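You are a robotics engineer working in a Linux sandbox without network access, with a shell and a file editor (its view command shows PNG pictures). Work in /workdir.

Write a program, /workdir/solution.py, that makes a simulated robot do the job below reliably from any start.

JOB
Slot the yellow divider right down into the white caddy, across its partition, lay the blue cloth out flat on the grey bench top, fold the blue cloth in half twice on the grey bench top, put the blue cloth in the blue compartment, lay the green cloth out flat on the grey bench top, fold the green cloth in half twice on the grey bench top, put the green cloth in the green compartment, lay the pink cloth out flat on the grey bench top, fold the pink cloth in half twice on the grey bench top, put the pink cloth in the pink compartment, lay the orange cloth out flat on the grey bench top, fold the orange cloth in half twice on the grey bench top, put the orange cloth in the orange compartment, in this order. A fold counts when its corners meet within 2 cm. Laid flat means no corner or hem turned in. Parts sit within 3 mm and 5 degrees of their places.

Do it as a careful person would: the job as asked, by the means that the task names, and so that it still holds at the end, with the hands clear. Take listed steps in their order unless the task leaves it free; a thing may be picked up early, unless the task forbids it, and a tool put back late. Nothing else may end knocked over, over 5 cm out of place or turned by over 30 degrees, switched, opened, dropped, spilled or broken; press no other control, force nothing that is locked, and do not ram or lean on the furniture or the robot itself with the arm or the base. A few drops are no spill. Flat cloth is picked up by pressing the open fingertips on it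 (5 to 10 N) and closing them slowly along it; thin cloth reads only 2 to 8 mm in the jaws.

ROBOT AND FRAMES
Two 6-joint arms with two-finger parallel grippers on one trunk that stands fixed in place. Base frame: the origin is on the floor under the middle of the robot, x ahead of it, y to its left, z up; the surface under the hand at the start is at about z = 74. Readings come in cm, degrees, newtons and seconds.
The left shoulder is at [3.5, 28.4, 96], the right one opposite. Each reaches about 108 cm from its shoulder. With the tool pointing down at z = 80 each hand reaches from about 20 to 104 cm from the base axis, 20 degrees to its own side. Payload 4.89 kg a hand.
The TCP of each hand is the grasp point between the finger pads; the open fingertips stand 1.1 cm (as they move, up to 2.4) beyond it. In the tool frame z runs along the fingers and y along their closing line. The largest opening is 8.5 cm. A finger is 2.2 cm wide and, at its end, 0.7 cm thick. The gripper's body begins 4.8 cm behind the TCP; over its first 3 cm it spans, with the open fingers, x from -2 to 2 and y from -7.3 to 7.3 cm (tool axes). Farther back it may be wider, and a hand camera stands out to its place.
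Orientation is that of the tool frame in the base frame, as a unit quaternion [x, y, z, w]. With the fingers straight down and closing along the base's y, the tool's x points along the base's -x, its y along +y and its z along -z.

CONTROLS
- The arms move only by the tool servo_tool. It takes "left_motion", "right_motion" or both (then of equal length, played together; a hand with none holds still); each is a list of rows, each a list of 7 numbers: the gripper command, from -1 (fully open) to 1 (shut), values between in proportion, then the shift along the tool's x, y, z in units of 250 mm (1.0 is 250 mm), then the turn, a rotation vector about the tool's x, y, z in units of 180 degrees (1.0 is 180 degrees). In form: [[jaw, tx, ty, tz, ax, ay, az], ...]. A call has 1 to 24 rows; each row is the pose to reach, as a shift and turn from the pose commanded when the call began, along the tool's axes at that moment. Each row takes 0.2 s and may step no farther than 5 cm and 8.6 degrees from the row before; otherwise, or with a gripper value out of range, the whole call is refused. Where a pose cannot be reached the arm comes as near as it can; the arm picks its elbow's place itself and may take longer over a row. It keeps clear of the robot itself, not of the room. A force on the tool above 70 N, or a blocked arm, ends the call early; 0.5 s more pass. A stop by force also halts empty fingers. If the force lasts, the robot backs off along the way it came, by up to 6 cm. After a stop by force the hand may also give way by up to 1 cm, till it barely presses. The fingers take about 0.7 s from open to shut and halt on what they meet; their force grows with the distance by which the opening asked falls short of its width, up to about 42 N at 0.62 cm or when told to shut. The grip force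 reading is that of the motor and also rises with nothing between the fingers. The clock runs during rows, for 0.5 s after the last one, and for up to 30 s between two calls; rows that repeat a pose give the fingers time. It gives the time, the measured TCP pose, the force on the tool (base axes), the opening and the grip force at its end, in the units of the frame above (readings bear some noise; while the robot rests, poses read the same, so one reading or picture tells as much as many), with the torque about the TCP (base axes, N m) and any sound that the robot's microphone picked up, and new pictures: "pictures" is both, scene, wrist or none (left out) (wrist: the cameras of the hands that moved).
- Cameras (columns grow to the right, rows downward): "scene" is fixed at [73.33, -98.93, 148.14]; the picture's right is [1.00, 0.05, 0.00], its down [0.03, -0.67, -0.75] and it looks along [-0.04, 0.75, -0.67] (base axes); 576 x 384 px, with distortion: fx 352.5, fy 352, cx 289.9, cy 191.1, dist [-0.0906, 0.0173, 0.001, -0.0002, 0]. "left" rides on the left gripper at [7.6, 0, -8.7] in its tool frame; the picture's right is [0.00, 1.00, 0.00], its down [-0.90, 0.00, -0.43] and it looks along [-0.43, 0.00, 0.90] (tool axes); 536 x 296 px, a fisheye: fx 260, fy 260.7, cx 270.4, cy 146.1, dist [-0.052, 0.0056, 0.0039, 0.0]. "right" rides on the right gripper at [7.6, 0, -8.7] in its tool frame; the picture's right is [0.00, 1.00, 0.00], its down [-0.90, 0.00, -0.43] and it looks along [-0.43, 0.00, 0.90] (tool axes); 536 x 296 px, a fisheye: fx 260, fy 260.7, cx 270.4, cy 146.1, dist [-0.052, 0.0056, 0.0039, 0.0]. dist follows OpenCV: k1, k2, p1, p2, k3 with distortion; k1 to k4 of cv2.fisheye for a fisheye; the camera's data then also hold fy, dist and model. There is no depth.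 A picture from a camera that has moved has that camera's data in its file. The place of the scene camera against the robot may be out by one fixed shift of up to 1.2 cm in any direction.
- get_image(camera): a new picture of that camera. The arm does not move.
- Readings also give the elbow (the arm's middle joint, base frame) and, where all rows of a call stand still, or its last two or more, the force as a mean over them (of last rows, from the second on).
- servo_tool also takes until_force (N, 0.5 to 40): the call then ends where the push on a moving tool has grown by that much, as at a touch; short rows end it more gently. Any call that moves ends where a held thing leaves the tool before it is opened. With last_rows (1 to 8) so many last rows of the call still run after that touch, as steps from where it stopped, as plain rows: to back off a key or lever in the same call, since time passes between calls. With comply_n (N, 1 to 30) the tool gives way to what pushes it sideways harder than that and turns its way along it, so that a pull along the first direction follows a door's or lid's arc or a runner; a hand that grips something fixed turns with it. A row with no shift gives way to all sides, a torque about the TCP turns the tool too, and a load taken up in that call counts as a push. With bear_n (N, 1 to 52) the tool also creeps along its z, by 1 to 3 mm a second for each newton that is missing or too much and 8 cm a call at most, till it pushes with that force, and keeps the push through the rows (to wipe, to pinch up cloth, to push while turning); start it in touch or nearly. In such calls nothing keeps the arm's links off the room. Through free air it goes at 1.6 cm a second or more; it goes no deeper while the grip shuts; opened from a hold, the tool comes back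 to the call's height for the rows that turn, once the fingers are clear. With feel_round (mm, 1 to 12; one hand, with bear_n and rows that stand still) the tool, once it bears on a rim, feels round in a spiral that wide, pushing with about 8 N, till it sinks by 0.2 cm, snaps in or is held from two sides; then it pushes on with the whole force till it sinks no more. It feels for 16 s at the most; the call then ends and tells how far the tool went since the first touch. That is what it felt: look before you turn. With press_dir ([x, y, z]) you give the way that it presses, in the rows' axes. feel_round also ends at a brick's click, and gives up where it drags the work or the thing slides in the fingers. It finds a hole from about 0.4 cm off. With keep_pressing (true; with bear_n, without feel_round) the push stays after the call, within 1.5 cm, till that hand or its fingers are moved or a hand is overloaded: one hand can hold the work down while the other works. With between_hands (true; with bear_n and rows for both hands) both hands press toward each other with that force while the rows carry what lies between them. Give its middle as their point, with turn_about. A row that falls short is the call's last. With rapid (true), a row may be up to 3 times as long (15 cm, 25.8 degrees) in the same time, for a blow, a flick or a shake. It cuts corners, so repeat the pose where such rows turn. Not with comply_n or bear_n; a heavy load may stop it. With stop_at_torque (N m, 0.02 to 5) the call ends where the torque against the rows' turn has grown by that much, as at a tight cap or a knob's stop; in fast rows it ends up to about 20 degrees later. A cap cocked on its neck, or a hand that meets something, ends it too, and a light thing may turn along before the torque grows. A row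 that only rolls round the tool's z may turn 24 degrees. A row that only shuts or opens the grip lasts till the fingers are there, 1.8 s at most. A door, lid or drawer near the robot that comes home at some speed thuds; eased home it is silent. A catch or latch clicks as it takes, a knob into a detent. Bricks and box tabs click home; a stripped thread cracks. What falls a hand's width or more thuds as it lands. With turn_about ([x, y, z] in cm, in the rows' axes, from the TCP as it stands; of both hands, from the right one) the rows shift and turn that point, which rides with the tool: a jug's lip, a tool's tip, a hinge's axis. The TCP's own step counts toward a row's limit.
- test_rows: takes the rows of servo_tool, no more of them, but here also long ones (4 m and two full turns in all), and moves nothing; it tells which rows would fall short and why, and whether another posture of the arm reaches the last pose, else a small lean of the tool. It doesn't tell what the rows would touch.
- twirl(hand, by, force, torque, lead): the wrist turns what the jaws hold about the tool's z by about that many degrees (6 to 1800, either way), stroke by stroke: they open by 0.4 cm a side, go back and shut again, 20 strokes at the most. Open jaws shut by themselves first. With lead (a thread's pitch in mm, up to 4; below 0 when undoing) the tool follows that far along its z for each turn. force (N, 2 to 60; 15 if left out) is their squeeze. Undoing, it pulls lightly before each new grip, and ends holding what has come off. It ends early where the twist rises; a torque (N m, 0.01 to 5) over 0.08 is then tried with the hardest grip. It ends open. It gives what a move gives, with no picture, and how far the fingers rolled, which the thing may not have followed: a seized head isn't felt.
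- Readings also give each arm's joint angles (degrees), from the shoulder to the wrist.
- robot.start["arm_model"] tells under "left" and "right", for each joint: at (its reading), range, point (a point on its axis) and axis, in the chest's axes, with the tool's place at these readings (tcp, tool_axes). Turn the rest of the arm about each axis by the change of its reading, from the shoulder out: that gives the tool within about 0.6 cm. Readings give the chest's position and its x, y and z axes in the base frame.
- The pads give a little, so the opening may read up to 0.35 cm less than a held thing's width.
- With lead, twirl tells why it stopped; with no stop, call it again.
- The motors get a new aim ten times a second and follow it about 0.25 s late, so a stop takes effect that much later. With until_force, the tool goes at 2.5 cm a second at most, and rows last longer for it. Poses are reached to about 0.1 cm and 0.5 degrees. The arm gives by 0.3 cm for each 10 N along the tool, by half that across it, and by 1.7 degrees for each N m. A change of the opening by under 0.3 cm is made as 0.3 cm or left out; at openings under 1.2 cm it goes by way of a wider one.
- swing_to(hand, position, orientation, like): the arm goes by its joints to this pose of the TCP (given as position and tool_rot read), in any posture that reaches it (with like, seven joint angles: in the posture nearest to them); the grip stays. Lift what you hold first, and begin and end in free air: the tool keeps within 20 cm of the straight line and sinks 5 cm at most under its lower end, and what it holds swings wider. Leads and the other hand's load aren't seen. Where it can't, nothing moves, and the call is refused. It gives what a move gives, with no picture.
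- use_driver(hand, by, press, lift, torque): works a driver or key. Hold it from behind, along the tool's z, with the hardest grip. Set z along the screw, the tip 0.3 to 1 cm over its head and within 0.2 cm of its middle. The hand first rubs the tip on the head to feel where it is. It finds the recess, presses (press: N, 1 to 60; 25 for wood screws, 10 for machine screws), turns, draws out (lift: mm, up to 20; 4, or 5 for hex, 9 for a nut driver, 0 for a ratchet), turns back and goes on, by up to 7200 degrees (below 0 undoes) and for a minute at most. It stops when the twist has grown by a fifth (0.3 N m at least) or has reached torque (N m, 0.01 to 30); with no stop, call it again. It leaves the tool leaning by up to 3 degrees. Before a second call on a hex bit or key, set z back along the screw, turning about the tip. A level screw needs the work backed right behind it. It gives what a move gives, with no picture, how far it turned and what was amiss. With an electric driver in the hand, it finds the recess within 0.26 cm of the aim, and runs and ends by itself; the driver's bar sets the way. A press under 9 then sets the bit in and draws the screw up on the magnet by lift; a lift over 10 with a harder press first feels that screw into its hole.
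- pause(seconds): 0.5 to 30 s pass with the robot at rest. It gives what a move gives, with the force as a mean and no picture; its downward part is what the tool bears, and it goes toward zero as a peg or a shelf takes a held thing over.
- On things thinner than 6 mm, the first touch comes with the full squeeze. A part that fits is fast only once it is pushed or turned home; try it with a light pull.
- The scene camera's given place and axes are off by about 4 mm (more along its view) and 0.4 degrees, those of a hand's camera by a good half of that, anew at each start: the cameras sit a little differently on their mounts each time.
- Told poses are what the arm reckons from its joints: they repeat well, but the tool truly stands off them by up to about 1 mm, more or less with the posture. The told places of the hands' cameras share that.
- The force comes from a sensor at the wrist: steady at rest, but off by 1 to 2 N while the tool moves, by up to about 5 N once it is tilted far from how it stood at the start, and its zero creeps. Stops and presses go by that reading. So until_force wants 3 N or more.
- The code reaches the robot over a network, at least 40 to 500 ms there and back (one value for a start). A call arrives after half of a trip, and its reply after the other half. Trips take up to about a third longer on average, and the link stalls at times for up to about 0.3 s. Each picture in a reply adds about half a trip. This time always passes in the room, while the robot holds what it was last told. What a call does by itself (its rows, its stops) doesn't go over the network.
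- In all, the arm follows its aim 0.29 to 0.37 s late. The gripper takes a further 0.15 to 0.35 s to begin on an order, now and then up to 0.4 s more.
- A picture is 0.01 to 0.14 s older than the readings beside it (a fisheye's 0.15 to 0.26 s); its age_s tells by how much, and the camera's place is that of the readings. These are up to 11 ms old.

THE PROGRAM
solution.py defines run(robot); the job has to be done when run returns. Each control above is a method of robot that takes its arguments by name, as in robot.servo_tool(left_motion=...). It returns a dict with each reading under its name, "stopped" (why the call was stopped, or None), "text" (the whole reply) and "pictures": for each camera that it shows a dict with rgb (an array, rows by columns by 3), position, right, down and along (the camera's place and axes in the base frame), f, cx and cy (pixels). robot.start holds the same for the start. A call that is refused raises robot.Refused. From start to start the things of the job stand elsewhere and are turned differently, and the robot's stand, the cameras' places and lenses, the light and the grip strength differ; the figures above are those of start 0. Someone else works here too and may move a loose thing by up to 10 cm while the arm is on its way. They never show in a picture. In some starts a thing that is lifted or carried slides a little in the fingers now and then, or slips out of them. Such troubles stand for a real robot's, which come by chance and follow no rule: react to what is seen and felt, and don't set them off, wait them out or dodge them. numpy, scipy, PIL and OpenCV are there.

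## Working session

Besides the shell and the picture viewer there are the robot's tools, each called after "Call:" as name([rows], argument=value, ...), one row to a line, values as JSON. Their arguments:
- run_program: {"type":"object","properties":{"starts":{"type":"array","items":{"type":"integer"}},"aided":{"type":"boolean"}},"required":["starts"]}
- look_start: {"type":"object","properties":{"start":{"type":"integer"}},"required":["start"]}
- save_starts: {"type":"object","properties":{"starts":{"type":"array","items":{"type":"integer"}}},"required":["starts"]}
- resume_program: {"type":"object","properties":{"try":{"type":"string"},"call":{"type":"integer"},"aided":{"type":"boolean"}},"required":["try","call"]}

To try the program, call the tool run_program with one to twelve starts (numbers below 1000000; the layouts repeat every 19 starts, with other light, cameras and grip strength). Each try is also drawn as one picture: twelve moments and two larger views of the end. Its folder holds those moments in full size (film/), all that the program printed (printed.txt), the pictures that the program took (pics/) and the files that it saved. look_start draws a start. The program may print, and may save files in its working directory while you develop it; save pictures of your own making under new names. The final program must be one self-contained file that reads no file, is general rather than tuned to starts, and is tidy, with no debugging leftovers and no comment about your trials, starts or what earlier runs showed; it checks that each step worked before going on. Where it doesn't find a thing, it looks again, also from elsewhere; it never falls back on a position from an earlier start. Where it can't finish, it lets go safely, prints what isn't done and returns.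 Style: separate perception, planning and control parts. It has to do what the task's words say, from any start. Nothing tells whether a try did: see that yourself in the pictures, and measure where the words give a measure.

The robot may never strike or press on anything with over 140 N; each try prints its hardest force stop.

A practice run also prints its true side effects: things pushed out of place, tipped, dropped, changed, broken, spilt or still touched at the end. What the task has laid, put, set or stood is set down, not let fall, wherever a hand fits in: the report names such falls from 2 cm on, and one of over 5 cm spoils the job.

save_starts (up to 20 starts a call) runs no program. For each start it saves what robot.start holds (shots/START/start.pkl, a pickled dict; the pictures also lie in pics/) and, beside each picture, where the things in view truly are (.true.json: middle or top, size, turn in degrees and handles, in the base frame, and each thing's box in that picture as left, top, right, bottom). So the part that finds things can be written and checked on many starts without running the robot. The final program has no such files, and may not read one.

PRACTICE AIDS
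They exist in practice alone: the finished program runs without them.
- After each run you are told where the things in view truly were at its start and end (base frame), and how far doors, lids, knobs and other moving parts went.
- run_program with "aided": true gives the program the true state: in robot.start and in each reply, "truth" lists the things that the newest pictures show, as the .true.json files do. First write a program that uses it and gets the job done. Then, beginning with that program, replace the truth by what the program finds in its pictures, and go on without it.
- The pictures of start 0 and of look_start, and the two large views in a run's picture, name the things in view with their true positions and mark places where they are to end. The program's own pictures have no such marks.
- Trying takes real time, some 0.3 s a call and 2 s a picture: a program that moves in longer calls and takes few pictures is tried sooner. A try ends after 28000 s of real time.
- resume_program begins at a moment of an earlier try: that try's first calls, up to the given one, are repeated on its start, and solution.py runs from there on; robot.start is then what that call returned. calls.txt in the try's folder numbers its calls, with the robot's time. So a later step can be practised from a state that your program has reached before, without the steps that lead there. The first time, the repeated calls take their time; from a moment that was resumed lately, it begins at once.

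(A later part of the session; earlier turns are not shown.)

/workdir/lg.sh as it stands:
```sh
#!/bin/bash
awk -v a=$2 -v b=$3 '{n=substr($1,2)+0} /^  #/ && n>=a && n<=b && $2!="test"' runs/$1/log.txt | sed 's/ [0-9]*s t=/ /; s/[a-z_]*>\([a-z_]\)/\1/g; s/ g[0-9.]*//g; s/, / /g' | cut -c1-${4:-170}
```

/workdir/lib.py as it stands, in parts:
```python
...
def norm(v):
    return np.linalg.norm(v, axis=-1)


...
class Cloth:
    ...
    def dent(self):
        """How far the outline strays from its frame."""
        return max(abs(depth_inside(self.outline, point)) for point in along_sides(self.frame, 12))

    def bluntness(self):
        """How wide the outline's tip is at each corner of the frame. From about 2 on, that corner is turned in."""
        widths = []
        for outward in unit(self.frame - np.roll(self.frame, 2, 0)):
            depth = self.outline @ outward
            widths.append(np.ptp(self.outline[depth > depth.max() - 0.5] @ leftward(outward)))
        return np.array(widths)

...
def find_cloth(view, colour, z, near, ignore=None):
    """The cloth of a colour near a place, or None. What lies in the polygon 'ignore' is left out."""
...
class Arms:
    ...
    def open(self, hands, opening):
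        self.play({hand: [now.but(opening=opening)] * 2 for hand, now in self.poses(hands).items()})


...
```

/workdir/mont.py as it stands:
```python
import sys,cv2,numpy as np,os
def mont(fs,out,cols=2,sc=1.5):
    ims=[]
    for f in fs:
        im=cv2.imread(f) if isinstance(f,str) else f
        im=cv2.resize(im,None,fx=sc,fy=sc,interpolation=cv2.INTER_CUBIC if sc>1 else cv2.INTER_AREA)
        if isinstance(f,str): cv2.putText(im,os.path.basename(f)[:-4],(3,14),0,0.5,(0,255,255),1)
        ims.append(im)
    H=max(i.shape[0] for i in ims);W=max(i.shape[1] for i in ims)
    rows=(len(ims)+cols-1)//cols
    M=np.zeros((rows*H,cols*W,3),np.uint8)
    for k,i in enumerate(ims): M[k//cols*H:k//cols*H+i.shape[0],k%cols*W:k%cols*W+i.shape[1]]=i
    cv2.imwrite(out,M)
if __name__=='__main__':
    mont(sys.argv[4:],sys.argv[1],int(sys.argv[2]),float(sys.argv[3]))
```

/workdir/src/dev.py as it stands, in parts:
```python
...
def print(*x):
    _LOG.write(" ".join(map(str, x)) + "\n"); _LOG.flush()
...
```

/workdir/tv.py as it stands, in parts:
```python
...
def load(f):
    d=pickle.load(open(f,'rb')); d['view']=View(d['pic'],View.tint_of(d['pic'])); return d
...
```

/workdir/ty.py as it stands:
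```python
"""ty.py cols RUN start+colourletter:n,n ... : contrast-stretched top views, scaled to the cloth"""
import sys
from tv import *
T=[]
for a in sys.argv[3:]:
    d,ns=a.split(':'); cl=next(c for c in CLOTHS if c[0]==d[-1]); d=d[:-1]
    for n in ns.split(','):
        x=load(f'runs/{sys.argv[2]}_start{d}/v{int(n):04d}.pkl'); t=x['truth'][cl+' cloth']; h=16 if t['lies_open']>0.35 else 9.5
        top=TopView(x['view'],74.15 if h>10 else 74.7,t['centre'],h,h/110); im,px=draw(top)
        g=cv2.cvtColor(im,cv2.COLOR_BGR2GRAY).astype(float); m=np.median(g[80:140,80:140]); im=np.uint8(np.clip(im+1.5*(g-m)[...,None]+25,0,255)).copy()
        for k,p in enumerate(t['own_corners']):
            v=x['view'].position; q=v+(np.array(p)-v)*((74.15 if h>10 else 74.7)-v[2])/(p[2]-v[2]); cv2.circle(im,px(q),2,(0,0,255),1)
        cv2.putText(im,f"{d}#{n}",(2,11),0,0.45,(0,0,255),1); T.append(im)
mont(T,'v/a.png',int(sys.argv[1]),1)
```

View /workdir/v/a.png

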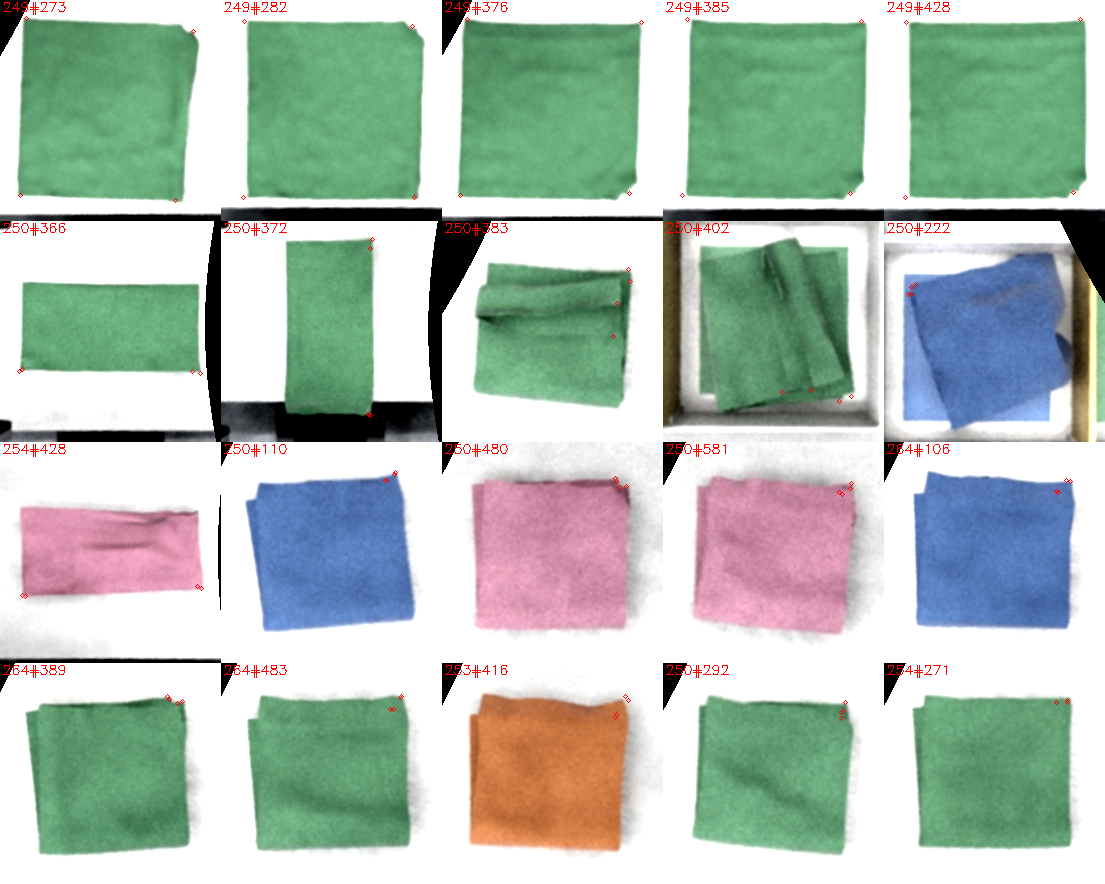

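```bash
cd /workdir && python3 t36.py 051 | cut -c1-130; python3 t38.py 051; python3 ty.py 5 051 260g:205,218,293,306 264b:178,191 254p:415,609,618,635 253b:80,95,111,130 2>&1 | tail -1; grep -B0 "^SEE.*0.15.*u-" runs/051_start26[04]/log.txt runs/051_start25[34]/log.txt | cut -c1-60
```

```text
051 249b F2 0.8 long [-0.1  0.2 -0.2] lat [ 0.0  0.7  0.6] z [ 0.2  0.4  0.6  0.8] 60/0 y-0 150 None
         ST 1.2 long [-0.1 -0.3 -1.0] lat [-0.1  0.5  0.6] z [ 0.3  0.5  0.7  0.8] 60/0 y0 to56 
051 250b F2 1.0 long [-0.1  0.5  0.3] lat [ 0.1  0.8  0.6] z [ 0.1  0.5  0.7  0.9] 48/22 y-0 150 None
051 250b F2 0.6 long [ 0.3  0.0 -0.1] lat [-0.3  0.1  0.1] z [ 0.1  0.7  0.8  1.1] 48/22 y-0 150 None
         ST 1.0 long [ 0.1 -0.1 -0.6] lat [-0.1  0.5  0.6] z [ 0.1  0.7  0.6  0.8] 52/15 y4 to58 
051 250g F2 1.7 long [-0.2  0.7 -0.9] lat [-0.2  0.0 -0.3] z [ 0.1  0.3  0.4  1.3] 48/22 y-0 150 None
051 250g F2 6.1 long [ 1.1 -2.4 -5.0] lat [-0.3 -1.1 -0.9] z [ 0.4  0.4  2.7  1.6] 48/22 y-0 150 None
         ST 5.9 long [ 1.0 -2.5 -4.9] lat [-0.4 -1.1 -0.9] z [ 0.6  0.6  1.4  1.3] 52/15 y4 to-120 
051 250p F2 1.2 long [ 0.3 -0.5 -0.8] lat [-0.1  0.8 -0.1] z [ 0.1  0.2  0.3  1.7] 48/22 y-0 150 None
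051 250p F2 1.2 long [-0.2  0.8  0.2] lat [ 0.2  0.9  0.7] z [ 0.1  0.2  0.3  0.9] 48/22 y-0 150 None
051 253b F2 1.5 long [ 0.4  0.3  0.3] lat [-1.3  0.2  0.1] z [ 0.4  0.5  0.6  0.8] 60/0 y10 150 None
         ST 1.5 long [ 0.3  0.0 -0.4] lat [-1.5 -0.3 -0.3] z [ 0.5  0.5  0.6  0.8] 60/0 y10 to145 
051 253g F2 0.7 long [-0.1  0.5  0.5] lat [ 0.1  0.4  0.3] z [ 0.1  0.5  0.8  1.0] 60/0 y10 150 None
         ST 0.6 long [-0.2  0.4 -0.1] lat [-0.1 -0.1 -0.1] z [ 0.1  0.6  0.8  0.9] 60/0 y10 to-125 
051 253p F2 0.5 long [ 0.0  0.4  0.2] lat [ 0.0  0.3  0.3] z [ 0.1  0.3  0.4  0.7] 60/0 y10 150 None
         ST 0.4 long [ 0.0  0.1 -0.2] lat [-0.2 -0.1 -0.3] z [ 0.1  0.3  0.5  0.8] 60/0 y10 to145 
051 253o F2 1.9 long [-0.3  1.4  1.1] lat [-0.1  0.6  0.7] z [ 0.1  0.3  0.6  1.0] 60/0 y10 150 None
051 253o F2 1.2 long [-0.0  0.3  1.2] lat [-0.2 -0.2 -0.2] z [ 0.1  0.8  1.1  1.4] 60/0 y10 150 None
         ST 1.2 long [-0.1  0.1  0.8] lat [-0.4 -1.1 -1.0] z [ 0.2  0.8  0.9  1.6] 60/0 y10 to-120 
051 254b F2 0.8 long [ 0.3  0.8  0.6] lat [-0.3 -0.1  0.2] z [ 0.1  0.2  0.3  0.4] 60/0 y0 150 None
         ST 1.3 long [ 0.1  0.6  0.1] lat [-0.7 -1.1 -0.9] z [ 0.2  0.2  0.5  0.7] 60/0 y0 to146 
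051 254g F2 0.9 long [ 0.0  0.1 -0.1] lat [ 0.0  0.9  0.8] z [ 0.1  0.3  0.6  0.8] 60/0 y-0 150 None
         ST 0.6 long [-0.0  0.0 -0.4] lat [-0.2  0.2  0.2] z [ 0.1  0.3  0.6  0.8] 60/0 y0 to-125 
051 260b F2 0.8 long [-0.1  0.4 -0.1] lat [ 0.0  0.6  0.6] z [ 0.4  0.6  0.9  1.0] 60/0 y4 150 None
         ST 0.6 long [-0.2 -0.1 -0.6] lat [-0.0  0.5  0.2] z [ 0.4  0.6  0.9  1.0] 60/0 y4 to146 
051 260g F2 0.6 long [ 0.0 -0.1 -0.6] lat [ 0.0  0.0  0.2] z [ 0.1  0.3  0.5  1.7] 60/0 y4 150 None
         ST 0.9 long [ 0.0 -0.2 -0.8] lat [-0.3 -0.5 -0.4] z [ 0.1  0.4  0.6  1.6] 60/0 y4 to-124 
051 260p F2 0.4 long [ 0.1  0.0 -0.1] lat [-0.1  0.2  0.3] z [ 0.1  0.2  0.5  0.6] 60/0 y4 150 None
         ST 0.7 long [ 0.0 -0.3 -0.5] lat [-0.2 -0.5 -0.5] z [ 0.1  0.3  0.5  0.6] 60/0 y4 to146 
051 260o F2 0.5 long [ 0.3  0.1  0.3] lat [-0.1  0.2  0.4] z [ 0.1  0.2  0.5  0.7] 60/0 y4 150 None
051 264b F2 1.5 long [-0.1  1.0  0.9] lat [ 0.1  1.2  0.8] z [ 0.3  0.4  0.3  0.5] 52/15 y-0 150 None
051 264b F2 0.9 long [ 0.5 -0.3 -0.2] lat [-0.3  0.2 -0.2] z [ 0.4  0.6  1.0  2.0] 52/15 y-0 150 None
         ST 0.9 long [ 0.4  0.6 -0.3] lat [-0.2 -0.3 -0.4] z [ 0.2  0.5  0.6  1.0] 54/0 y4 to57 
051 264g F2 1.3 long [ 0.2 -0.4 -0.6] lat [-0.2  1.0  0.4] z [ 0.1  0.2  0.5  1.1] 52/15 y-0 150 None
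051 264g F2 1.5 long [ 0.0  1.1  0.9] lat [-0.3  0.7  0.5] z [ 0.6  0.8  0.6  1.0] 52/15 y-0 150 None
F2 [ 0.0  0.3  0.0 -0.1  0.4  0.3] [ 0.3  0.7  1.2  0.3  0.5  0.4]
ST [ 0.0  0.0 -0.4 -0.2 -0.3 -0.3] [ 0.3  0.7  1.3  0.4  0.6  0.5]
051 249 b 90 way-0 t35 off-0.36 dx+0.0 dy+0.3 dz+0.1 | off-0.60 dx+0.5 dy+0.3 dz+0.9 | [0.2 0.24]
051 250 b 93 way-0 t35 off-0.00 dx+0.0 dy+0.3 dz+0.2 | off+0.17 dx+0.3 dy+0.5 dz+1.4 | [0.25 0.25]
051 250 b 186 way-0 t35 off+0.12 dx-0.1 dy-0.9 dz+0.8 | off-0.28 dx+0.2 dy-0.2 dz+0.9 | [0.25 0.25]
051 250 g 275 way-0 t35 off-0.13 dx+0.4 dy+0.0 dz+0.2 | off-0.12 dx+0.3 dy+0.2 dz+0.2 | [0.25 0.25]
051 250 g 366 way-0 t35 off-0.13 dx+0.4 dy-0.5 dz+0.1 | off+0.12 dx-0.3 dy-1.1 dz+0.1 | [0.25 0.25]
051 250 p 463 way-0 t35 off+0.19 dx+0.0 dy-0.7 dz+0.6 | off-0.09 dx+0.1 dy-0.4 dz+0.4 | [0.25 0.25]
051 250 p 564 way-0 t35 off-0.00 dx+0.0 dy+0.3 dz+0.5 | off+0.01 dx-0.1 dy+0.3 dz+0.6 | [0.25 0.25]
051 253 b 95 way-0 t35 off-0.15 dx+0.1 dy-0.1 dz+0.2 | off-0.35 dx+1.6 dy+0.1 dz+0.6 | [0.21 0.23]
051 253 g 195 way0 t35 off-0.18 dx+0.1 dy+0.2 dz+0.1 | off-0.27 dx+0.3 dy+0.6 dz+1.0 | [0.21 0.21]
051 253 p 305 way0 t35 off-0.27 dx+0.2 dy-0.1 dz+0.5 | off-0.17 dx+0.2 dy+0.4 dz+1.0 | [0.21 0.23]
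051 253 o 395 way0 t35 off-0.15 dx+0.1 dy+0.5 dz+0.1 | off-0.14 dx+0.2 dy+0.4 dz+0.2 | [0.21 0.21]
051 253 o 536 way0 t35 off-0.19 dx+0.0 dy-0.5 dz+0.2 | off-0.21 dx+0.3 dy+0.4 dz+1.4 | [0.21 0.23]
051 254 b 137 way-0 t35 off-0.29 dx+0.6 dy-0.6 dz+1.6 | off-0.21 dx+0.5 dy-0.3 dz+0.0 | [0.19 0.29]
051 254 g 254 way-0 t35 off-0.04 dx+0.2 dy+0.0 dz+0.2 | off-0.07 dx+0.1 dy+0.2 dz+0.6 | [0.24 0.19]
051 254 p 428 way-0 t35 off-0.07 dx-0.1 dy-0.5 dz+0.2 | off+0.06 dx-0.3 dy-0.4 dz+0.5 | [0.19 0.24]
051 260 b 97 way0 t35 off-0.35 dx+0.1 dy+0.3 dz+0.1 | off-0.50 dx+0.3 dy+0.3 dz+0.3 | [0.21 0.21]
051 260 g 218 way0 t35 off-0.36 dx-0.1 dy-1.5 dz+0.3 | off-0.48 dx+3.0 dy-1.1 dz+0.6 | [0.21 0.21]
051 260 g 306 way0 t35 off-0.41 dx+2.2 dy+0.9 dz+0.1 | off-0.29 dx+0.1 dy+1.1 dz+0.8 | [0.21 0.21]
051 260 g 379 way0 t35 off-0.33 dx+0.1 dy-0.1 dz+1.0 | off-0.32 dx+0.0 dy+0.1 dz+0.3 | [0.21 0.23]
051 260 p 491 way0 t35 off-0.42 dx+0.2 dy-0.4 dz+0.1 | off-0.28 dx+0.2 dy-0.1 dz+0.1 | [0.23 0.21]
051 260 o 620 way0 t35 off-0.48 dx+0.1 dy-0.6 dz+0.2 | off-0.27 dx+0.2 dy-0.3 dz+0.2 | [0.21 0.23]
051 264 b 88 way-0 t35 off+0.05 dx+0.1 dy+0.3 dz+0.3 | off-0.09 dx+0.1 dy+0.1 dz+0.3 | [0.19 0.19]
051 264 b 191 way-0 t35 off-0.14 dx+2.5 dy+1.3 dz-0.1 | off-0.20 dx+0.3 dy+1.3 dz+0.8 | [0.19 0.19]
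051 264 b 244 way-0 t35 off+0.25 dx-0.3 dy-0.6 dz+0.9 | off+0.10 dx+0.2 dy-0.6 dz+0.2 | [0.19 0.27]
051 264 g 371 way-0 t35 off+0.05 dx-0.2 dy+0.0 dz+0.5 | off-0.10 dx+0.3 dy+0.0 dz+0.1 | [0.19 0.27]
051 264 g 465 way-0 t35 off-0.13 dx+0.2 dy+0.0 dz+0.2 | off-0.44 dx+0.5 dy+0.4 dz+0.3 | [0.23 0.19]
FileNotFoundError: [Errno 2] No such file or directory: 'runs/051_start260/v0293.pkl'
runs/051_start260/log.txt:SEE 62 blue 0.15 | t160 u-0.26 | T
--
runs/051_start260/log.txt:SEE 82 blue 0.15 | t208 u-0.53 | T
--
runs/051_start260/log.txt:SEE 183 green 0.15 | t464 u-0.15 |
--
runs/051_start260/log.txt:SEE 205 green 0.15 | t514 u-0.39 |
--
runs/051_start260/log.txt:SEE 269 green 0.15 | t675 u-0.36 |
--
runs/051_start260/log.txt:SEE 291 green 0.15 | t726 u-0.34 |
--
runs/051_start260/log.txt:SEE 366 green 0.15 | t921 u-0.25 |
--
runs/051_start260/log.txt:SEE 456 pink 0.15 | t1161 u-0.28 |
--
runs/051_start260/log.txt:SEE 476 pink 0.15 | t1209 u-0.50 |
--
runs/051_start260/log.txt:SEE 584 orange 0.15 | t1491 u-0.15
--
runs/051_start260/log.txt:SEE 605 orange 0.15 | t1541 u-0.50
--
runs/051_start264/log.txt:SEE 75 blue 0.15 | t207 u-0.33 | T
--
runs/051_start264/log.txt:SEE 161 blue 0.15 | t455 u-0.32 | 
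--
runs/051_start264/log.txt:SEE 178 blue 0.15 | t502 u-0.47 | 
--
runs/051_start264/log.txt:SEE 212 blue 0.15 | t599 u-0.20 | 
--
runs/051_start264/log.txt:SEE 231 blue 0.15 | t649 u-0.52 | 
--
runs/051_start264/log.txt:SEE 341 green 0.15 | t964 u-0.05 |
--
runs/051_start264/log.txt:SEE 358 green 0.15 | t1011 u-0.49 
--
runs/051_start264/log.txt:SEE 452 green 0.15 | t1272 u-0.33 
--
runs/051_start253/log.txt:SEE 60 blue 0.15 | t157 u-0.27 | T
--
runs/051_start253/log.txt:SEE 80 blue 0.15 | t204 u-0.50 | T
--
runs/051_start253/log.txt:SEE 162 green 0.15 | t416 u-0.51 |
--
runs/051_start253/log.txt:SEE 182 green 0.15 | t464 u-0.62 |
--
runs/051_start253/log.txt:SEE 272 pink 0.15 | t700 u-0.28 | 
--
runs/051_start253/log.txt:SEE 292 pink 0.15 | t747 u-0.36 | 
--
runs/051_start253/log.txt:SEE 360 orange 0.15 | t927 u-0.32 
--
runs/051_start253/log.txt:SEE 380 orange 0.15 | t975 u-0.34 
--
runs/051_start253/log.txt:SEE 521 orange 0.15 | t1313 u-0.53
--
runs/051_start254/log.txt:SEE 107 blue 0.15 | t276 u-0.35 | 
--
runs/051_start254/log.txt:SEE 124 blue 0.15 | t320 u-0.44 | 
--
runs/051_start254/log.txt:SEE 224 green 0.15 | t585 u-0.19 |
--
runs/051_start254/log.txt:SEE 241 green 0.15 | t628 u-0.51 |
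--
runs/051_start254/log.txt:SEE 413 pink 0.15 | t1076 u-0.37 |
```

```bash
cd /workdir; cp -r src old/src_051; python3 ty.py 5 051 260g:205,218,291,306 264b:178,191 254p:413,609,618,635 253b:80,95,111,130 2>&1 | tail -1; for s in 253 254; do n=$(grep -n "would not slide" runs/051_start$s/log.txt | cut -d: -f1); head -$n runs/051_start$s/log.txt | grep "^SEE\|^PLAN" | tail -7 | cut -c1-170; done; ./lg.sh 051_start250 372 383 | cut -c1-200; ./lg.sh 051_start250 248 256 | cut -c1-200;  ./lg.sh 051_start254 414 428 | cut -c1-200
```

```text
SEE 467 orange 0.15 | t1202 u2.45 | T [25.3 21.4 25.2 24.9 35.3 33.1] [0.3 1.1 0.1 0.1] 0.93 top1.6
PLAN 467 [('l', 53.4, 16.6, -93.7, 0.0), ('r', 52.2, -2.4, 86.3, 0.0)] | slide
SEE 475 orange 0.3 | t1217 [25.4 25.6 23.9 24.2] d1.0 | T [24.8 23.9 24.7 24.7 35.4 33.9] [-1.2  1.1  0.1 -0.8] 0.95 top1.1
PLAN 475 [('l', 49.0, 23.3, -90.2, 0.0), ('r', 49.0, 4.3, 89.8, 0.0)] | slide
SEE 482 orange 0.3 | t1229 [25.3 25.7 24.  24.2] d1.1 | T [24.9 23.9 24.8 24.7 35.5 34.0] [-1.   1.1  0.1 -0.9] 0.96 top1.1
PLAN 482 [('l', 49.1, 23.4, -90.5, 0.0), ('r', 48.9, 4.4, 89.5, 0.0)] | slide
SEE 489 orange 0.3 | t1240 [25.3 25.8 24.  24. ] d1.2 | T [24.9 23.8 24.8 24.7 35.4 34.0] [-1.3  1.1  0.1 -0.9] 0.95 top1.1
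SEE 370 pink 0.15 | t981 u1.14 | T [24.2 23.8 23.8 24.6 35.8 32.2] [-1.5  0.1  0.4  0.1] 0.9 top2.0
PLAN 370 [('l', 53.8, 6.5, -80.8, 0.0), ('r', 56.9, -12.2, 99.2, 0.0)] | slide
SEE 376 pink 0.3 | t992 [24.4 24.5 24.8 23.8] d1.3 | T [24.5 24.7 22.8 24.8 35.9 32.5] [-1.4  0.1  0.4  0.1] 0.89 top1.8
PLAN 376 [('l', 54.2, 13.2, -92.3, 0.0), ('r', 53.5, -5.7, 87.7, 0.0)] | slide
SEE 381 pink 0.3 | t1001 [25.8 23.8 25.1 24. ] d2.1 | T [24.4 24.9 22.2 24.9 35.8 32.3] [-1.6  0.1  0.4  0.1] 0.89 top1.8
PLAN 381 [('l', 53.7, 12.8, -89.6, 0.0), ('r', 53.9, -6.2, 90.4, 0.0)] | slide
SEE 386 pink 0.3 | t1011 [24.6 23.8 25.  24. ] d1.5 | T [24.4 24.8 22.1 25.2 35.9 32.2] [-1.5  0.1  0.4  0.1] 0.89 top1.7
  #372 lllook right
  #374 980.3 tfollow | l [27.09 7.86 80.33] F[-0.4 -2.1 -1.1] w6.25 | r [26.79 -8.38 80.4] F[0.4 -0.4 0.0] w6.25
  #375 981.3 tfollow | l [27.07 7.96 77.17] F[0.3 -1.3 -1.0] w6.25 | r [26.91 -8.55 77.18] F[-0.2 0.0 0.2] w6.25
  #376 984.1 fclamp | l [26.07 4.34 74.35] F[-0.5 -1.6 -1.4] w6.25 | r [26.18 -4.81 74.32] F[-0.1 -0.6 0.0] w6.25
  #377 986.6 cfollow | l [26.52 5.54 75.95] F[-0.9 -4.0 -1.4] w0.25 | r [26.43 -6.03 76.05] F[-0.8 2.9 1.4] w0.28
  #378 992.2 cfollow | l [38.15 4.55 87.97] F[-1.2 -1.8 -1.3] w0.25 | r [38.13 -5.41 87.89] F[-0.5 0.3 -0.5] w0.25
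  #379 995.1 fpfollow | l [49.78 4.56 77.3] F[-0.5 -5.5 -0.3] w0.25 | r [49.9 -6.03 77.45] F[-0.2 3.9 2.3] w0.25
  #380 997.5 fpopen | l [49.81 4.67 77.33] F[-1.09 -2.89 0.43] w2.45 | r [49.98 -6.02 77.48] F[-0.38 0.61 0.02] w2.35
  #381 999.2 fput_down | l [50.25 8.99 78.59] F[0.0 -1.3 -1.4] w2.45 | r [50.16 -10.59 78.46] F[0.3 0.0 -0.6] w2.35
  #382 1003.6 llook_from | l [46.17 49.89 104.11] F[-0.65 -0.06 -1.22] w8.53 | r [41.81 -4.62 93.71] F[-0.28 -0.84 -0.13] w8.53
  #383 lllook right
  #248 lllook right
  #250 651.1 tfollow | l [27.54 16.43 77.2] F[0.1 -1.0 -0.7] w6.25 | r [27.33 -12.44 77.12] F[0.5 0.3 -0.3] w6.12
  #251 653.9 tclamp | l [26.25 12.94 74.31] F[0.2 -1.4 -1.0] w6.25 | r [26.11 -8.79 74.35] F[0.9 -1.2 0.0] w6.12
  #252 656.4 cfollow | l [26.77 14.17 76.03] F[0.0 -2.1 -1.0] w0.0 | r [26.77 -9.97 76.04] F[0.7 0.1 -0.3] w0.0
  #253 658.4 lrlopen | l [26.77 14.17 76.03] F[-0.03 -2.18 -1.07] w3.0 | r [26.77 -9.97 76.04] F[0.62 -0.09 -0.47] w3.0
  #254 660.4 lrlet_go | l [26.81 14.19 84.03] F[-0.5 -1.9 -1.7] w3.0 | r [26.69 -9.9 84.03] F[0.4 -0.2 -0.4] w3.0
  #255 665.0 llook_from | l [45.96 49.95 103.94] F[0.22 -0.03 -0.88] w8.53 | r [43.36 2.05 111.67] F[-0.11 -0.55 0.31] w8.53
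  #256 lllook right
  #415 1082.6 tfollow | l [60.04 22.18 86.95] F[-1.1 0.9 0.0] w4.25 | r [62.97 -4.2 88.4] F[0.2 -0.6 0.3] w4.37
  #416 1085.8 tfollow | l [63.35 16.13 76.48] F[-0.3 0.7 5.2] w3.43 | r [63.63 -5.39 76.34] F[0.1 -0.9 1.9] w4.37
  #417 1090.2 fpshut | l [63.38 16.12 76.57] F[-1.52 0.66 7.13] w0.19 | r [63.61 -5.33 76.53] F[-0.69 -0.34 7.09] w0.24
  #418 1092.0 fpinch | l [63.28 16.12 79.26] F[-0.9 -0.2 0.0] w0.19 | r [63.57 -5.35 79.16] F[-0.4 -0.3 -0.2] w0.24
  #419 1095.2 fffollow | l [44.47 10.73 89.89] F[-1.3 -1.3 0.7] w0.19 | r [44.45 -10.8 89.99] F[1.1 -0.7 0.5] w0.24
  #420 1099.0 flfollow | l [69.02 10.79 77.95] F[-1.1 -0.7 0.5] w0.19 | r [69.04 -10.76 77.87] F[2.2 -0.2 1.4] w0.24
  #421 1100.6 fflopen | l [69.01 10.79 77.92] F[-1.09 -0.92 0.32] w2.4 | r [69.02 -10.77 77.85] F[2.17 -0.62 1.36] w2.45
  #422 1101.8 fflay | l [72.24 10.79 79.91] F[-0.9 -1.5 0.2] w2.4 | r [72.22 -10.81 79.91] F[1.7 -1.3 1.5] w2.45
  #423 1105.5 llook_from | l [45.98 49.82 104.1] F[-0.9 0.45 0.42] w8.52 | r [62.1 5.24 95.62] F[0.17 -1.64 0.53] w8.47
  #424 lllook right
  #425 1107.6 llook_from | r [63.3 5.57 100.68] F[-0.11 -1.58 0.61] w8.47
  #426 lllook right
  #427 1109.7 llook_from | r [63.32 5.06 105.64] F[-0.06 -1.61 0.5] w8.47
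  #428 lllook right
```

View /workdir/v/a.png

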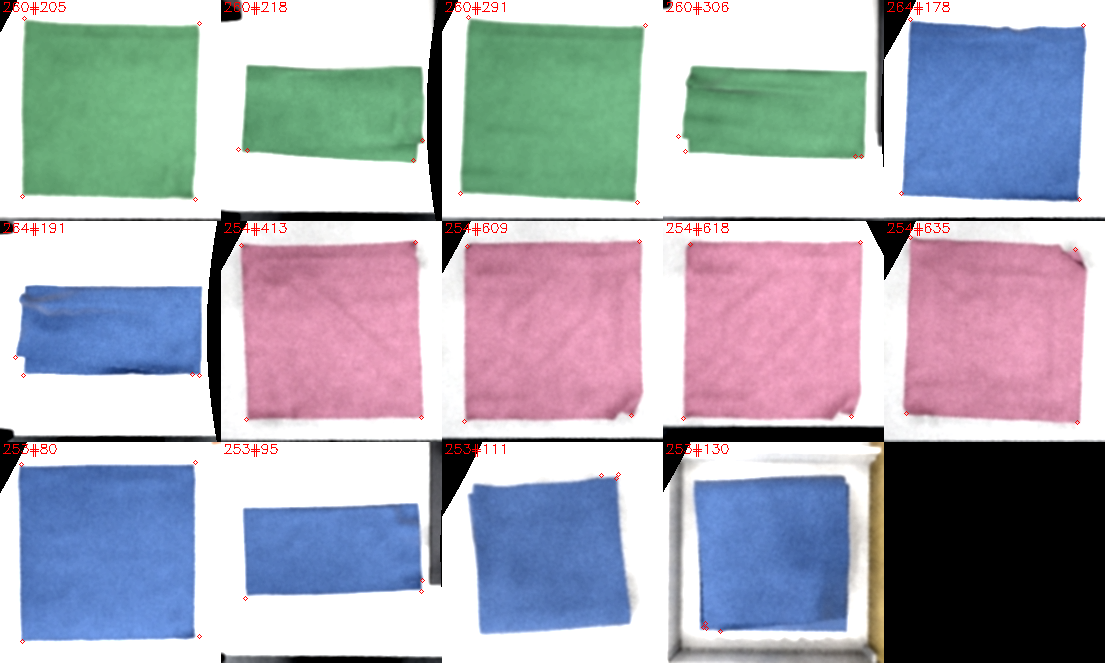

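```bash
cd /workdir && cat tv.py | head -20; cat > t39.py <<'EOF'
"""measures before each turn-over and what came of it"""
import sys,glob
from tv import *
np.set_printoptions(precision=1,suppress=True)
def meas(d,n,col):
    x=load(f'{d}/v{int(n):04d}.pkl'); t=x['truth'][col+' cloth']; c=find_cloth(x['view'],col,74.1,t['centre']); C=np.array(t['own_corners'])
    k=[np.argmin(norm(C[:,:2]-f)) for f in c.frame]; C=C[k]
    return f"#{n} s{c.sides} b{c.bluntness()} d{c.dent():.1f} z{C[:,2]-74} D{norm(C[:2,:2]-C[2:,:2])}"
for run in sys.argv[1:]:
  for d in sorted(glob.glob(f'runs/{run}_*')):
    last=None; pend=False; cnt=0
    for l in open(d+'/log.txt'):
        p=l.split()
        if l.startswith('W '): W=l[2:].strip()
        if l.startswith('SEE') and p[3]=='0.15':
            if pend and not(d[-3:]=='249' and cnt>5): print(d[-3:],p[2][0],meas(d,*last),W,'->',meas(d,p[1],p[2]).split(' b')[1])
            last=(p[1],p[2]); pend=False
        if l.startswith('PLAN') and 'clampT' in l: pend=True; cnt+=1
EOF
python3 t39.py 050 051
```

```text
import sys,pickle,glob,numpy as np,cv2
from lib import *
from mont import mont
def load(f):
    d=pickle.load(open(f,'rb')); d['view']=View(d['pic'],View.tint_of(d['pic'])); return d
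def draw(top,sc=1):
    im=np.clip(top.rgb[::-1,::-1,::-1]*190,0,255).astype(np.uint8).copy()
    im=cv2.resize(im,None,fx=sc,fy=sc,interpolation=cv2.INTER_CUBIC); n=top.rgb.shape[0]
    px=lambda p:(int((n-1-(p[1]-top.origin[1])/top.cell)*sc),int((n-1-(p[0]-top.origin[0])/top.cell)*sc))
    return im,px
def tile(f,cl,half=20,cell=0.125,z=74.5):
    d=load(f); t=d['truth'][cl+' cloth']
    top=TopView(d['view'],z,t['centre'],half,cell); im,px=draw(top)
    for k,c in enumerate(t['own_corners']):
        cv2.circle(im,px(c),3,(0,255,255),1); cv2.putText(im,f"{k}:{c[2]-74:.1f}",px(c),0,0.4,(0,255,255),1)
    cv2.putText(im,f[5:-4],(2,10),0,0.4,(255,255,255),1)
    return im
CAD=lambda t: rectangle(t['white cloth caddy']['centre'],0,35,35) if 'white cloth caddy' in t else None
def ctile(f,cl,half=16,cell=0.12,d=None,label=None):
    d=d or load(f); t=d['truth'][cl+' cloth']
209 b #58 s[25.5 25.6 25.  24.9] b[1.2 1.3 1.5 1.2] d0.5 z[0.8 0.5 0.1 0.2] D[35.5 36. ] [0.17, 0.17] -> [1.3 1.6 1.3 1.1] d0.4 z[0.1 0.9 0.1 0.2] D[36.3 35.8]
212 b #58 s[25.4 25.3 25.2 25.7] b[1.5 1.3 1.4 1.1] d0.7 z[0.3 1.2 0.1 0.1] D[35.5 35.8] [0.15, 0.15] -> [1.5 1.4 1.5 1.3] d0.5 z[0.3 0.9 0.1 0.3] D[36.5 35.6]
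216 b #58 s[25.4 25.3 25.2 25.3] b[1.3 1.7 1.6 1.3] d0.7 z[1.7 1.2 0.1 0.2] D[34.9 35.7] [0.16, 0.16] -> [1.3 1.3 1.7 1.3] d0.4 z[0.1 0.9 0.1 0.1] D[36.2 35.8]
218 b #58 s[25.5 25.2 25.3 25.8] b[1.3 1.1 1.7 1.1] d0.5 z[1.7 0.3 0.1 0.2] D[34.7 36.4] [0.16, 0.16] -> [1.2 1.2 1.3 1.3] d0.3 z[0.1 0.9 0.1 0.1] D[36.5 35.8]
222 b #58 s[25.6 25.5 25.3 25.6] b[1.3 1.9 1.5 1.1] d1.0 z[1.9 1.3 0.1 0.2] D[34.7 35.2] [0.16, 0.65] -> [1.2 1.3 1.3 1.3] d0.9 z[0.1 0.9 0.3 0.1] D[35.8 35.6]
227 b #58 s[25.7 25.3 25.4 25.9] b[2.8 1.3 1.4 1.1] d1.6 z[2.3 0.1 0.1 0.2] D[33.6 36.2] [0.17, 0.17] -> [1.1 1.3 1.3 1.3] d0.3 z[0.1 0.9 0.5 0.1] D[36.4 35.9]
249 b #58 s[25.5 25.3 25.3 25.6] b[1.2 1.2 1.5 1.3] d0.4 z[1.3 1.1 0.1 0.2] D[35.1 36.1] [0.15, 0.15] -> [1.5 1.5 1.4 1.3] d0.3 z[0.1 0.9 0.1 0.1] D[36.4 35.8]
249 g #208 s[24.9 25.1 24.8 25.6] b[1.5 1.5 1.5 1.3] d1.7 z[0.2 0.1 0.8 0.3] D[33.9 33.4] [0.15, 0.2] -> [1.3 2.3 1.  1.4] d1.3 z[0.1 0.1 1.5 0.1] D[34.3 34.8]
249 g #234 s[25.9 25.4 24.  25.4] b[1.4 1.9 1.3 1.3] d1.5 z[0.1 0.3 1.4 0.2] D[34.7 35. ] [0.15, 0.0] -> [1.9 1.5 1.1 1.3] d0.6 z[-1.  -1.7  1.4  0.2] D[34.5 33.8]
249 g #256 s[25.9 25.2 24.  25.4] b[1.3 1.7 1.3 1.7] d1.4 z[0.1 0.9 1.3 0.2] D[34.7 34.5] [0.15, 0.11] -> [1.3 1.5 3.4 1.1] d1.5 z[0.4 0.1 0.9 0.3] D[34.4 34.3]
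249 g #316 s[25.1 25.6 25.7 25.4] b[1.3 1.6 4.4 1.3] d2.1 z[0.3 0.1 0.8 0.3] D[34.1 35.6] [0.15, 0.2] -> [1.6 4.4 1.5 1.3] d1.8 z[0.1 0.3 1.2 0.3] D[35.9 34.2]
250 b #57 s[25.3 25.6 25.3 25.4] b[1.5 1.5 1.5 1.3] d0.8 z[1.6 0.1 0.1 0.2] D[34.9 36.3] [0.15, 0.25] -> [1.3 1.3 2.2 1.3] d0.8 z[0.1 0.9 1.5 0.1] D[35.3 35.7]
250 b #156 s[25.  25.7 24.8 25.1] b[1.3 1.2 1.7 1.5] d0.5 z[0.2 0.5 0.1 0.2] D[36.1 35.3] [0.15, 0.15] -> [1.3 1.3 1.5 1.5] d0.4 z[0.6 0.9 0.1 0.1] D[35.5 35.9]
250 g #242 s[25.3 25.5 25.4 25.5] b[1.5 1.3 1.3 1.2] d0.5 z[0.1 0.1 0.1 0.1] D[36.3 36.2] [0.0, 0.0] -> [1.2 1.  1.3 1.3] d0.3 z[-1.8 -2.1  0.1  0.1] D[35.5 35.1]
250 g #336 s[25.3 25.3 24.8 25.3] b[1.3 2.2 1.3 1.5] d0.7 z[1.  1.  0.3 0.9] D[36.1 34.4] [0.15, 0.25] -> [1.5 1.3 1.7 1.3] d0.6 z[0.1 0.2 0.5 0.1] D[34.8 36.6]
250 p #422 s[25.5 25.3 22.9 24.5] b[1.8 1.1 1.3 1.5] d1.4 z[0.1 1.5 0.1 0.1] D[35.7 31.3] [0.2, 0.15] -> [1.5 1.3 1.3 1.7] d1.1 z[0.1 0.1 0.8 1.3] D[35.2 35.2]
250 p #534 s[25.2 25.3 25.1 25.2] b[1.3 1.5 1.3 1.1] d0.5 z[1.3 0.6 0.2 0.6] D[34.9 36. ] [0.2, 0.15] -> [1.1 1.4 1.5 1.3] d0.2 z[0.4 0.4 0.4 0.1] D[36.1 35.7]
253 b #60 s[25.6 24.7 25.2 25.7] b[1.3 1.3 1.5 1.1] d0.5 z[0.3 1.  0.1 0.2] D[35.6 35.7] [0.16, 0.16] -> [1.1 1.5 1.3 1.1] d0.4 z[0.1 1.1 0.1 0.2] D[36.4 35.6]
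253 g #162 s[25.3 25.5 25.  25.4] b[1.1 1.3 1.5 1.3] d0.4 z[0.2 0.1 0.1 0.1] D[35.7 36.3] [0.16, 0.16] -> [1.4 1.5 1.3 1.3] d0.4 z[0.1 0.9 0.1 0.1] D[36.3 35.8]
253 p #272 s[25.7 25.3 24.8 25.4] b[1.3 1.3 1.3 1.3] d0.6 z[0.3 0.1 0.3 0.1] D[35.9 35.6] [0.16, 0.16] -> [1.3 1.2 1.3 1.3] d0.3 z[0.4 0.7 0.1 0.1] D[35.8 36. ]
253 o #360 s[25.5 25.4 25.4 25.2] b[1.3 1.6 1.7 1.3] d0.6 z[0.1 0.1 1.2 0.1] D[34.8 36.1] [0.16, 0.16] -> [1.3 1.6 1.4 1.3] d0.5 z[0.1 0.1 0.8 0.3] D[36.1 35.8]
253 o #501 s[25.6 25.2 23.9 24.9] b[1.3 1.5 1.6 1.5] d0.7 z[0.3 0.1 0.1 1.1] D[35.7 34. ] [0.16, 0.16] -> [1.6 1.7 1.1 1.5] d0.5 z[0.1 1.1 0.6 0.2] D[35.7 35.9]
254 b #107 s[25.6 25.6 25.7 25.7] b[1.3 1.2 1.4 1.3] d0.6 z[0.2 0.8 0.5 0.1] D[36.  35.6] [0.19, 0.17] -> [1.5 1.3 1.5 1.4] d0.6 z[1.7 0.1 0.1 0.1] D[35.4 36.2]
254 g #224 s[25.7 25.5 24.8 25.4] b[1.3 1.3 1.2 1.1] d0.5 z[0.1 0.1 0.3 0.3] D[35.7 35.6] [0.17, 0.19] -> [1.5 1.1 1.3 1.3] d0.4 z[0.1 0.5 0.1 0.1] D[36. 36.]
254 p #396 s[25.2 24.3 25.1 25.7] b[1.3 1.9 1.3 1.5] d1.1 z[0.6 0.1 0.4 0.1] D[36.2 33.4] [0.17, 0.17] -> [1.3 1.5 1.3 1.5] d0.3 z[0.6 0.2 1.1 0.1] D[35.1 36.2]
254 p #501 s[25.4 24.9 25.  25.8] b[1.  2.3 1.3 1.3] d1.6 z[1.1 1.  0.1 1.9] D[35.4 32.8] [0.17, 0.0] -> [1.5 2.4 1.3 1.5] d1.8 z[-0.4  0.9  0.1  1.9] D[35.9 32.7]
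254 p #523 s[25.6 25.2 25.1 25.5] b[1.1 2.6 1.3 1.5] d1.6 z[0.8 1.  0.1 1.8] D[35.9 33. ] [0.17, 0.19] -> [1.5 1.3 1.7 1.3] d1.2 z[0.1 0.2 1.1 0.5] D[34.4 36.1]
254 p #549 s[25.2 25.3 25.9 25.7] b[1.5 1.5 2.3 1.3] d1.5 z[0.1 0.2 0.4 0.5] D[34.4 36.1] [0.17, 0.17] -> [1.2 1.9 1.5 2.7] d1.4 z[0.5 0.6 0.1 0.9] D[36.2 33.2]
254 p #592 s[25.3 25.8 25.7 25.6] b[2.2 1.5 2.1 1.3] d1.5 z[0.1 0.2 0.4 0.6] D[33.9 36. ] [0.79, 0.17] -> [1.3 1.9 1.3 2. ] d1.4 z[0.4 0.7 0.4 1.1] D[36.2 33.8]
254 p #618 s[25.5 25.7 25.7 25.6] b[1.1 1.9 1.5 2.2] d1.3 z[0.4 0.9 0.3 1.2] D[36.2 33.7] [0.17, 0.24] -> [2.1 1.4 1.9 1.3] d1.4 z[0.1 0.1 0.9 0.7] D[33.9 36.1]
260 b #62 s[25.5 25.5 25.2 25.3] b[1.3 1.5 1.6 1.1] d0.8 z[2.  1.1 0.1 0.2] D[34.6 36.1] [0.16, 0.16] -> [1.3 1.5 1.5 1.5] d0.4 z[0.1 0.9 0.1 0.1] D[36.4 35.9]
260 g #183 s[25.5 25.3 24.7 25. ] b[1.5 1.3 1.3 1.1] d0.5 z[0.1 0.1 0.1 0.1] D[35.7 35.8] [0.16, 0.16] -> [1.3 1.1 1.4 1.1] d0.3 z[0.1 0.6 0.1 0.3] D[36.1 36. ]
260 g #269 s[25.2 25.5 25.4 25. ] b[1.4 1.5 1.3 1.3] d0.6 z[0.1 0.1 0.1 0.1] D[36.1 35.8] [0.16, 0.21] -> [1.5 1.2 1.3 1.5] d0.3 z[0.1 0.5 0.7 0.2] D[36.1 36.2]
260 g #346 s[25.4 24.9 24.1 25.4] b[1.6 1.4 1.1 1.3] d1.0 z[0.1 0.3 1.1 0.1] D[35. 35.] [0.16, 0.16] -> [1.1 1.1 1.3 1.5] d0.4 z[0.5 0.1 0.4 0.6] D[36.  35.7]
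260 p #456 s[25.4 25.7 24.8 25.3] b[1.3 1.3 1.5 1.5] d0.5 z[0.9 0.2 0.2 0.4] D[35.9 35. ] [0.16, 0.16] -> [1.5 1.5 1.5 1.4] d0.4 z[0.1 0.1 0.1 0.1] D[35.7 36.1]
260 o #584 s[25.4 25.5 24.6 25.2] b[1.3 1.5 1.1 1.5] d0.6 z[0.1 0.1 0.5 0.2] D[36.4 35. ] [0.16, 0.16] -> [1.3 1.3 1.3 1.3] d0.3 z[0.1 0.1 0.7 0.1] D[35.6 36.4]
264 b #58 s[25.6 25.8 25.2 25.4] b[2.4 1.6 1.5 1.2] d1.4 z[2.4 1.3 0.1 0.2] D[33.7 35.5] [0.15, 0.15] -> [1.1 1.4 1.5 1.1] d0.5 z[0.1 0.9 0.1 0.1] D[36.2 35.7]
264 b #161 s[25.5 25.4 25.  25.3] b[1.3 1.2 1.3 1.1] d0.5 z[0.3 0.4 0.1 0.4] D[35.4 36. ] [0.15, 0.15] -> [1.3 1.1 1.3 1.3] d0.4 z[0.1 1.  0.1 0.1] D[36.2 35.7]
264 b #212 s[25.3 25.3 25.5 25.3] b[1.5 1.3 1.1 1.3] d0.8 z[0.1 0.8 0.1 0.1] D[36.1 35.1] [0.19, 0.15] -> [1.3 1.3 1.5 1.5] d0.5 z[0.5 0.4 0.1 1.1] D[35.7 35.6]
264 g #341 s[25.4 25.6 25.  25.3] b[1.5 1.3 1.3 1.3] d1.0 z[2.3 0.6 1.2 0.1] D[34.  35.8] [0.15, 0.15] -> [1.3 1.5 1.5 1.3] d0.4 z[0.1 0.1 0.1 0.4] D[36.1 35.9]
264 g #435 s[25.4 25.6 21.5 25.9] b[1.1 1.7 1.9 1.5] d1.2 z[1.3 1.6 0.1 0.1] D[32.6 34.5] [0.15, 0.15] -> [1.3 1.5 1.7 1.3] d0.5 z[0.4 0.8 0.1 0.1] D[35.9 35.4]
```

```bash
cd /workdir; awk '/^class Stroking/,/^class Clamping/' old/src_049/p4_clothplan.py | head -40; awk '/^def strok|^def corner_strok|^def smooth/,/^def first_folds/' old/src_049/p4_clothplan.py | head -70; awk '/def stroke/,/def fold/' old/src_049/p6_hands.py; awk '/def smooth/,/def make_room/' old/src_049/p7_job.py
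```

```text
class Stroking(Plan):
    """How the hands go along tracks while they press on a cloth."""
    tracks: list
    course: list  # row by row: how far along, the tilt and the opening

    def at(self, height, along, tilt, opening):
        return abreast(self.tracks, along, height, tilt, opening)

    def approach(self):
        along, tilt, opening = self.course[0]
        return [self.at(0.2 + above, along - 0.6 * above, tilt, opening) for above in (1.5, 0.5, 0)]

    def push(self):
        return [self.at(0.2, *row) for row in (self.course[0], *self.course, self.course[-1])]

    def landmarks(self, reach):
        return [self.at(7, *self.course[0]), self.at(0, *self.course[0]), self.at(0, *self.course[-1])]


@dataclass(frozen=True)
class Sliding(Plan):
    """How the hands press their open fingertips on a cloth and slide it over the bench, from stop to stop."""
    stops: list

    def approach(self):
        return [raised(self.stops[0], above) for above in (1.5, 0.5, 0)]

    def push(self):
        rows = []
        for first, last in zip(self.stops, self.stops[1:]):
            count = 3 + int(max(norm(last[hand].xy - first[hand].xy) for hand in first) / 1.3)
            rows += [{hand: first[hand].toward(last[hand], share) for hand in first} for share in np.linspace(0, 1, count)]
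        return rows

    def landmarks(self, reach):
        return [raised(self.stops[0], 7), *self.stops, raised(self.stops[-1], 7)]


@dataclass(frozen=True)
class Clamping(Plan):
def strokings(hem, z):
    """The ways to stroke out both ends of a hem: one finger of each hand holds the cloth, the other pushes on.

    Where a corner is missing, the stroke turns toward it.
    """
    course = [(0.6 * (opening - 1.5), -3.5, opening) for opening in np.linspace(1.5, FULL_OPENING, 10)]
    for share in (1, 0):
        tracks = []
        for hand, k in zip(HANDS, np.argsort(-hem.ends[:, 1])):
            inward = unit(hem.ends[1 - k] - hem.ends[k])
            fan = share * np.clip((hem.nicks[k] - 0.4) / (hem.short[k] + 0.5), 0, 0.8)
            way = unit(hem.outward - fan * inward)
            back = np.clip(hem.short[k] + 2 * hem.nicks[k] + 1 + fan, 4.6 + fan, 9)
            origin = hem.ends[k] + 2.1 * (1 - fan) * inward - back * way
            tracks.append(Track(at_height(origin, z), way, {hand: wrap(heading(way) + 90, 180, -90 * SIDE[hand])}))
        yield Stroking(tracks, course)


def pressing(lie, inward, span):
    """The poses of two hands whose open fingertips stand side by side on a flat cloth, so far inward of a place."""
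    track = Track(lie.to_base([inward, 0, 0]), direction(lie.yaw), {hand: lie.yaw - 90 * SIDE[hand] for hand in HANDS}, 1, span)
    return track.at(0, 0.2, 0, 8.0)


def danglings(frame, spot, edge):
    """The ways to let the near half of a cloth hang over the bench's edge, where all that is turned in falls open,
    and to draw it back by its far hem."""
    far = Placed(at_height(frame[2:].mean(0), spot[2]), heading(leftward(frame[2] - frame[3])))
    for staying in (12, 15):
        lies = [Placed(edge.to_base([inward, edge.to_own(spot)[1], 0]), edge.yaw) for inward in (staying, CLOTH_SIDE + 1.5)]
        yield Sliding([pressing(lie, -5.8, np.clip(norm(frame[2] - frame[3]) - 4.5, 16, 21)) for lie in (far, *lies)])


FOLD_SENSE = [-1]


def first_folds(frame, spot):
    def stroke(self, plan):
        self.travel(*plan.approach())
        self.arms.follow(plan.push(), bear_n=5)

    def fold(self, plan):
```

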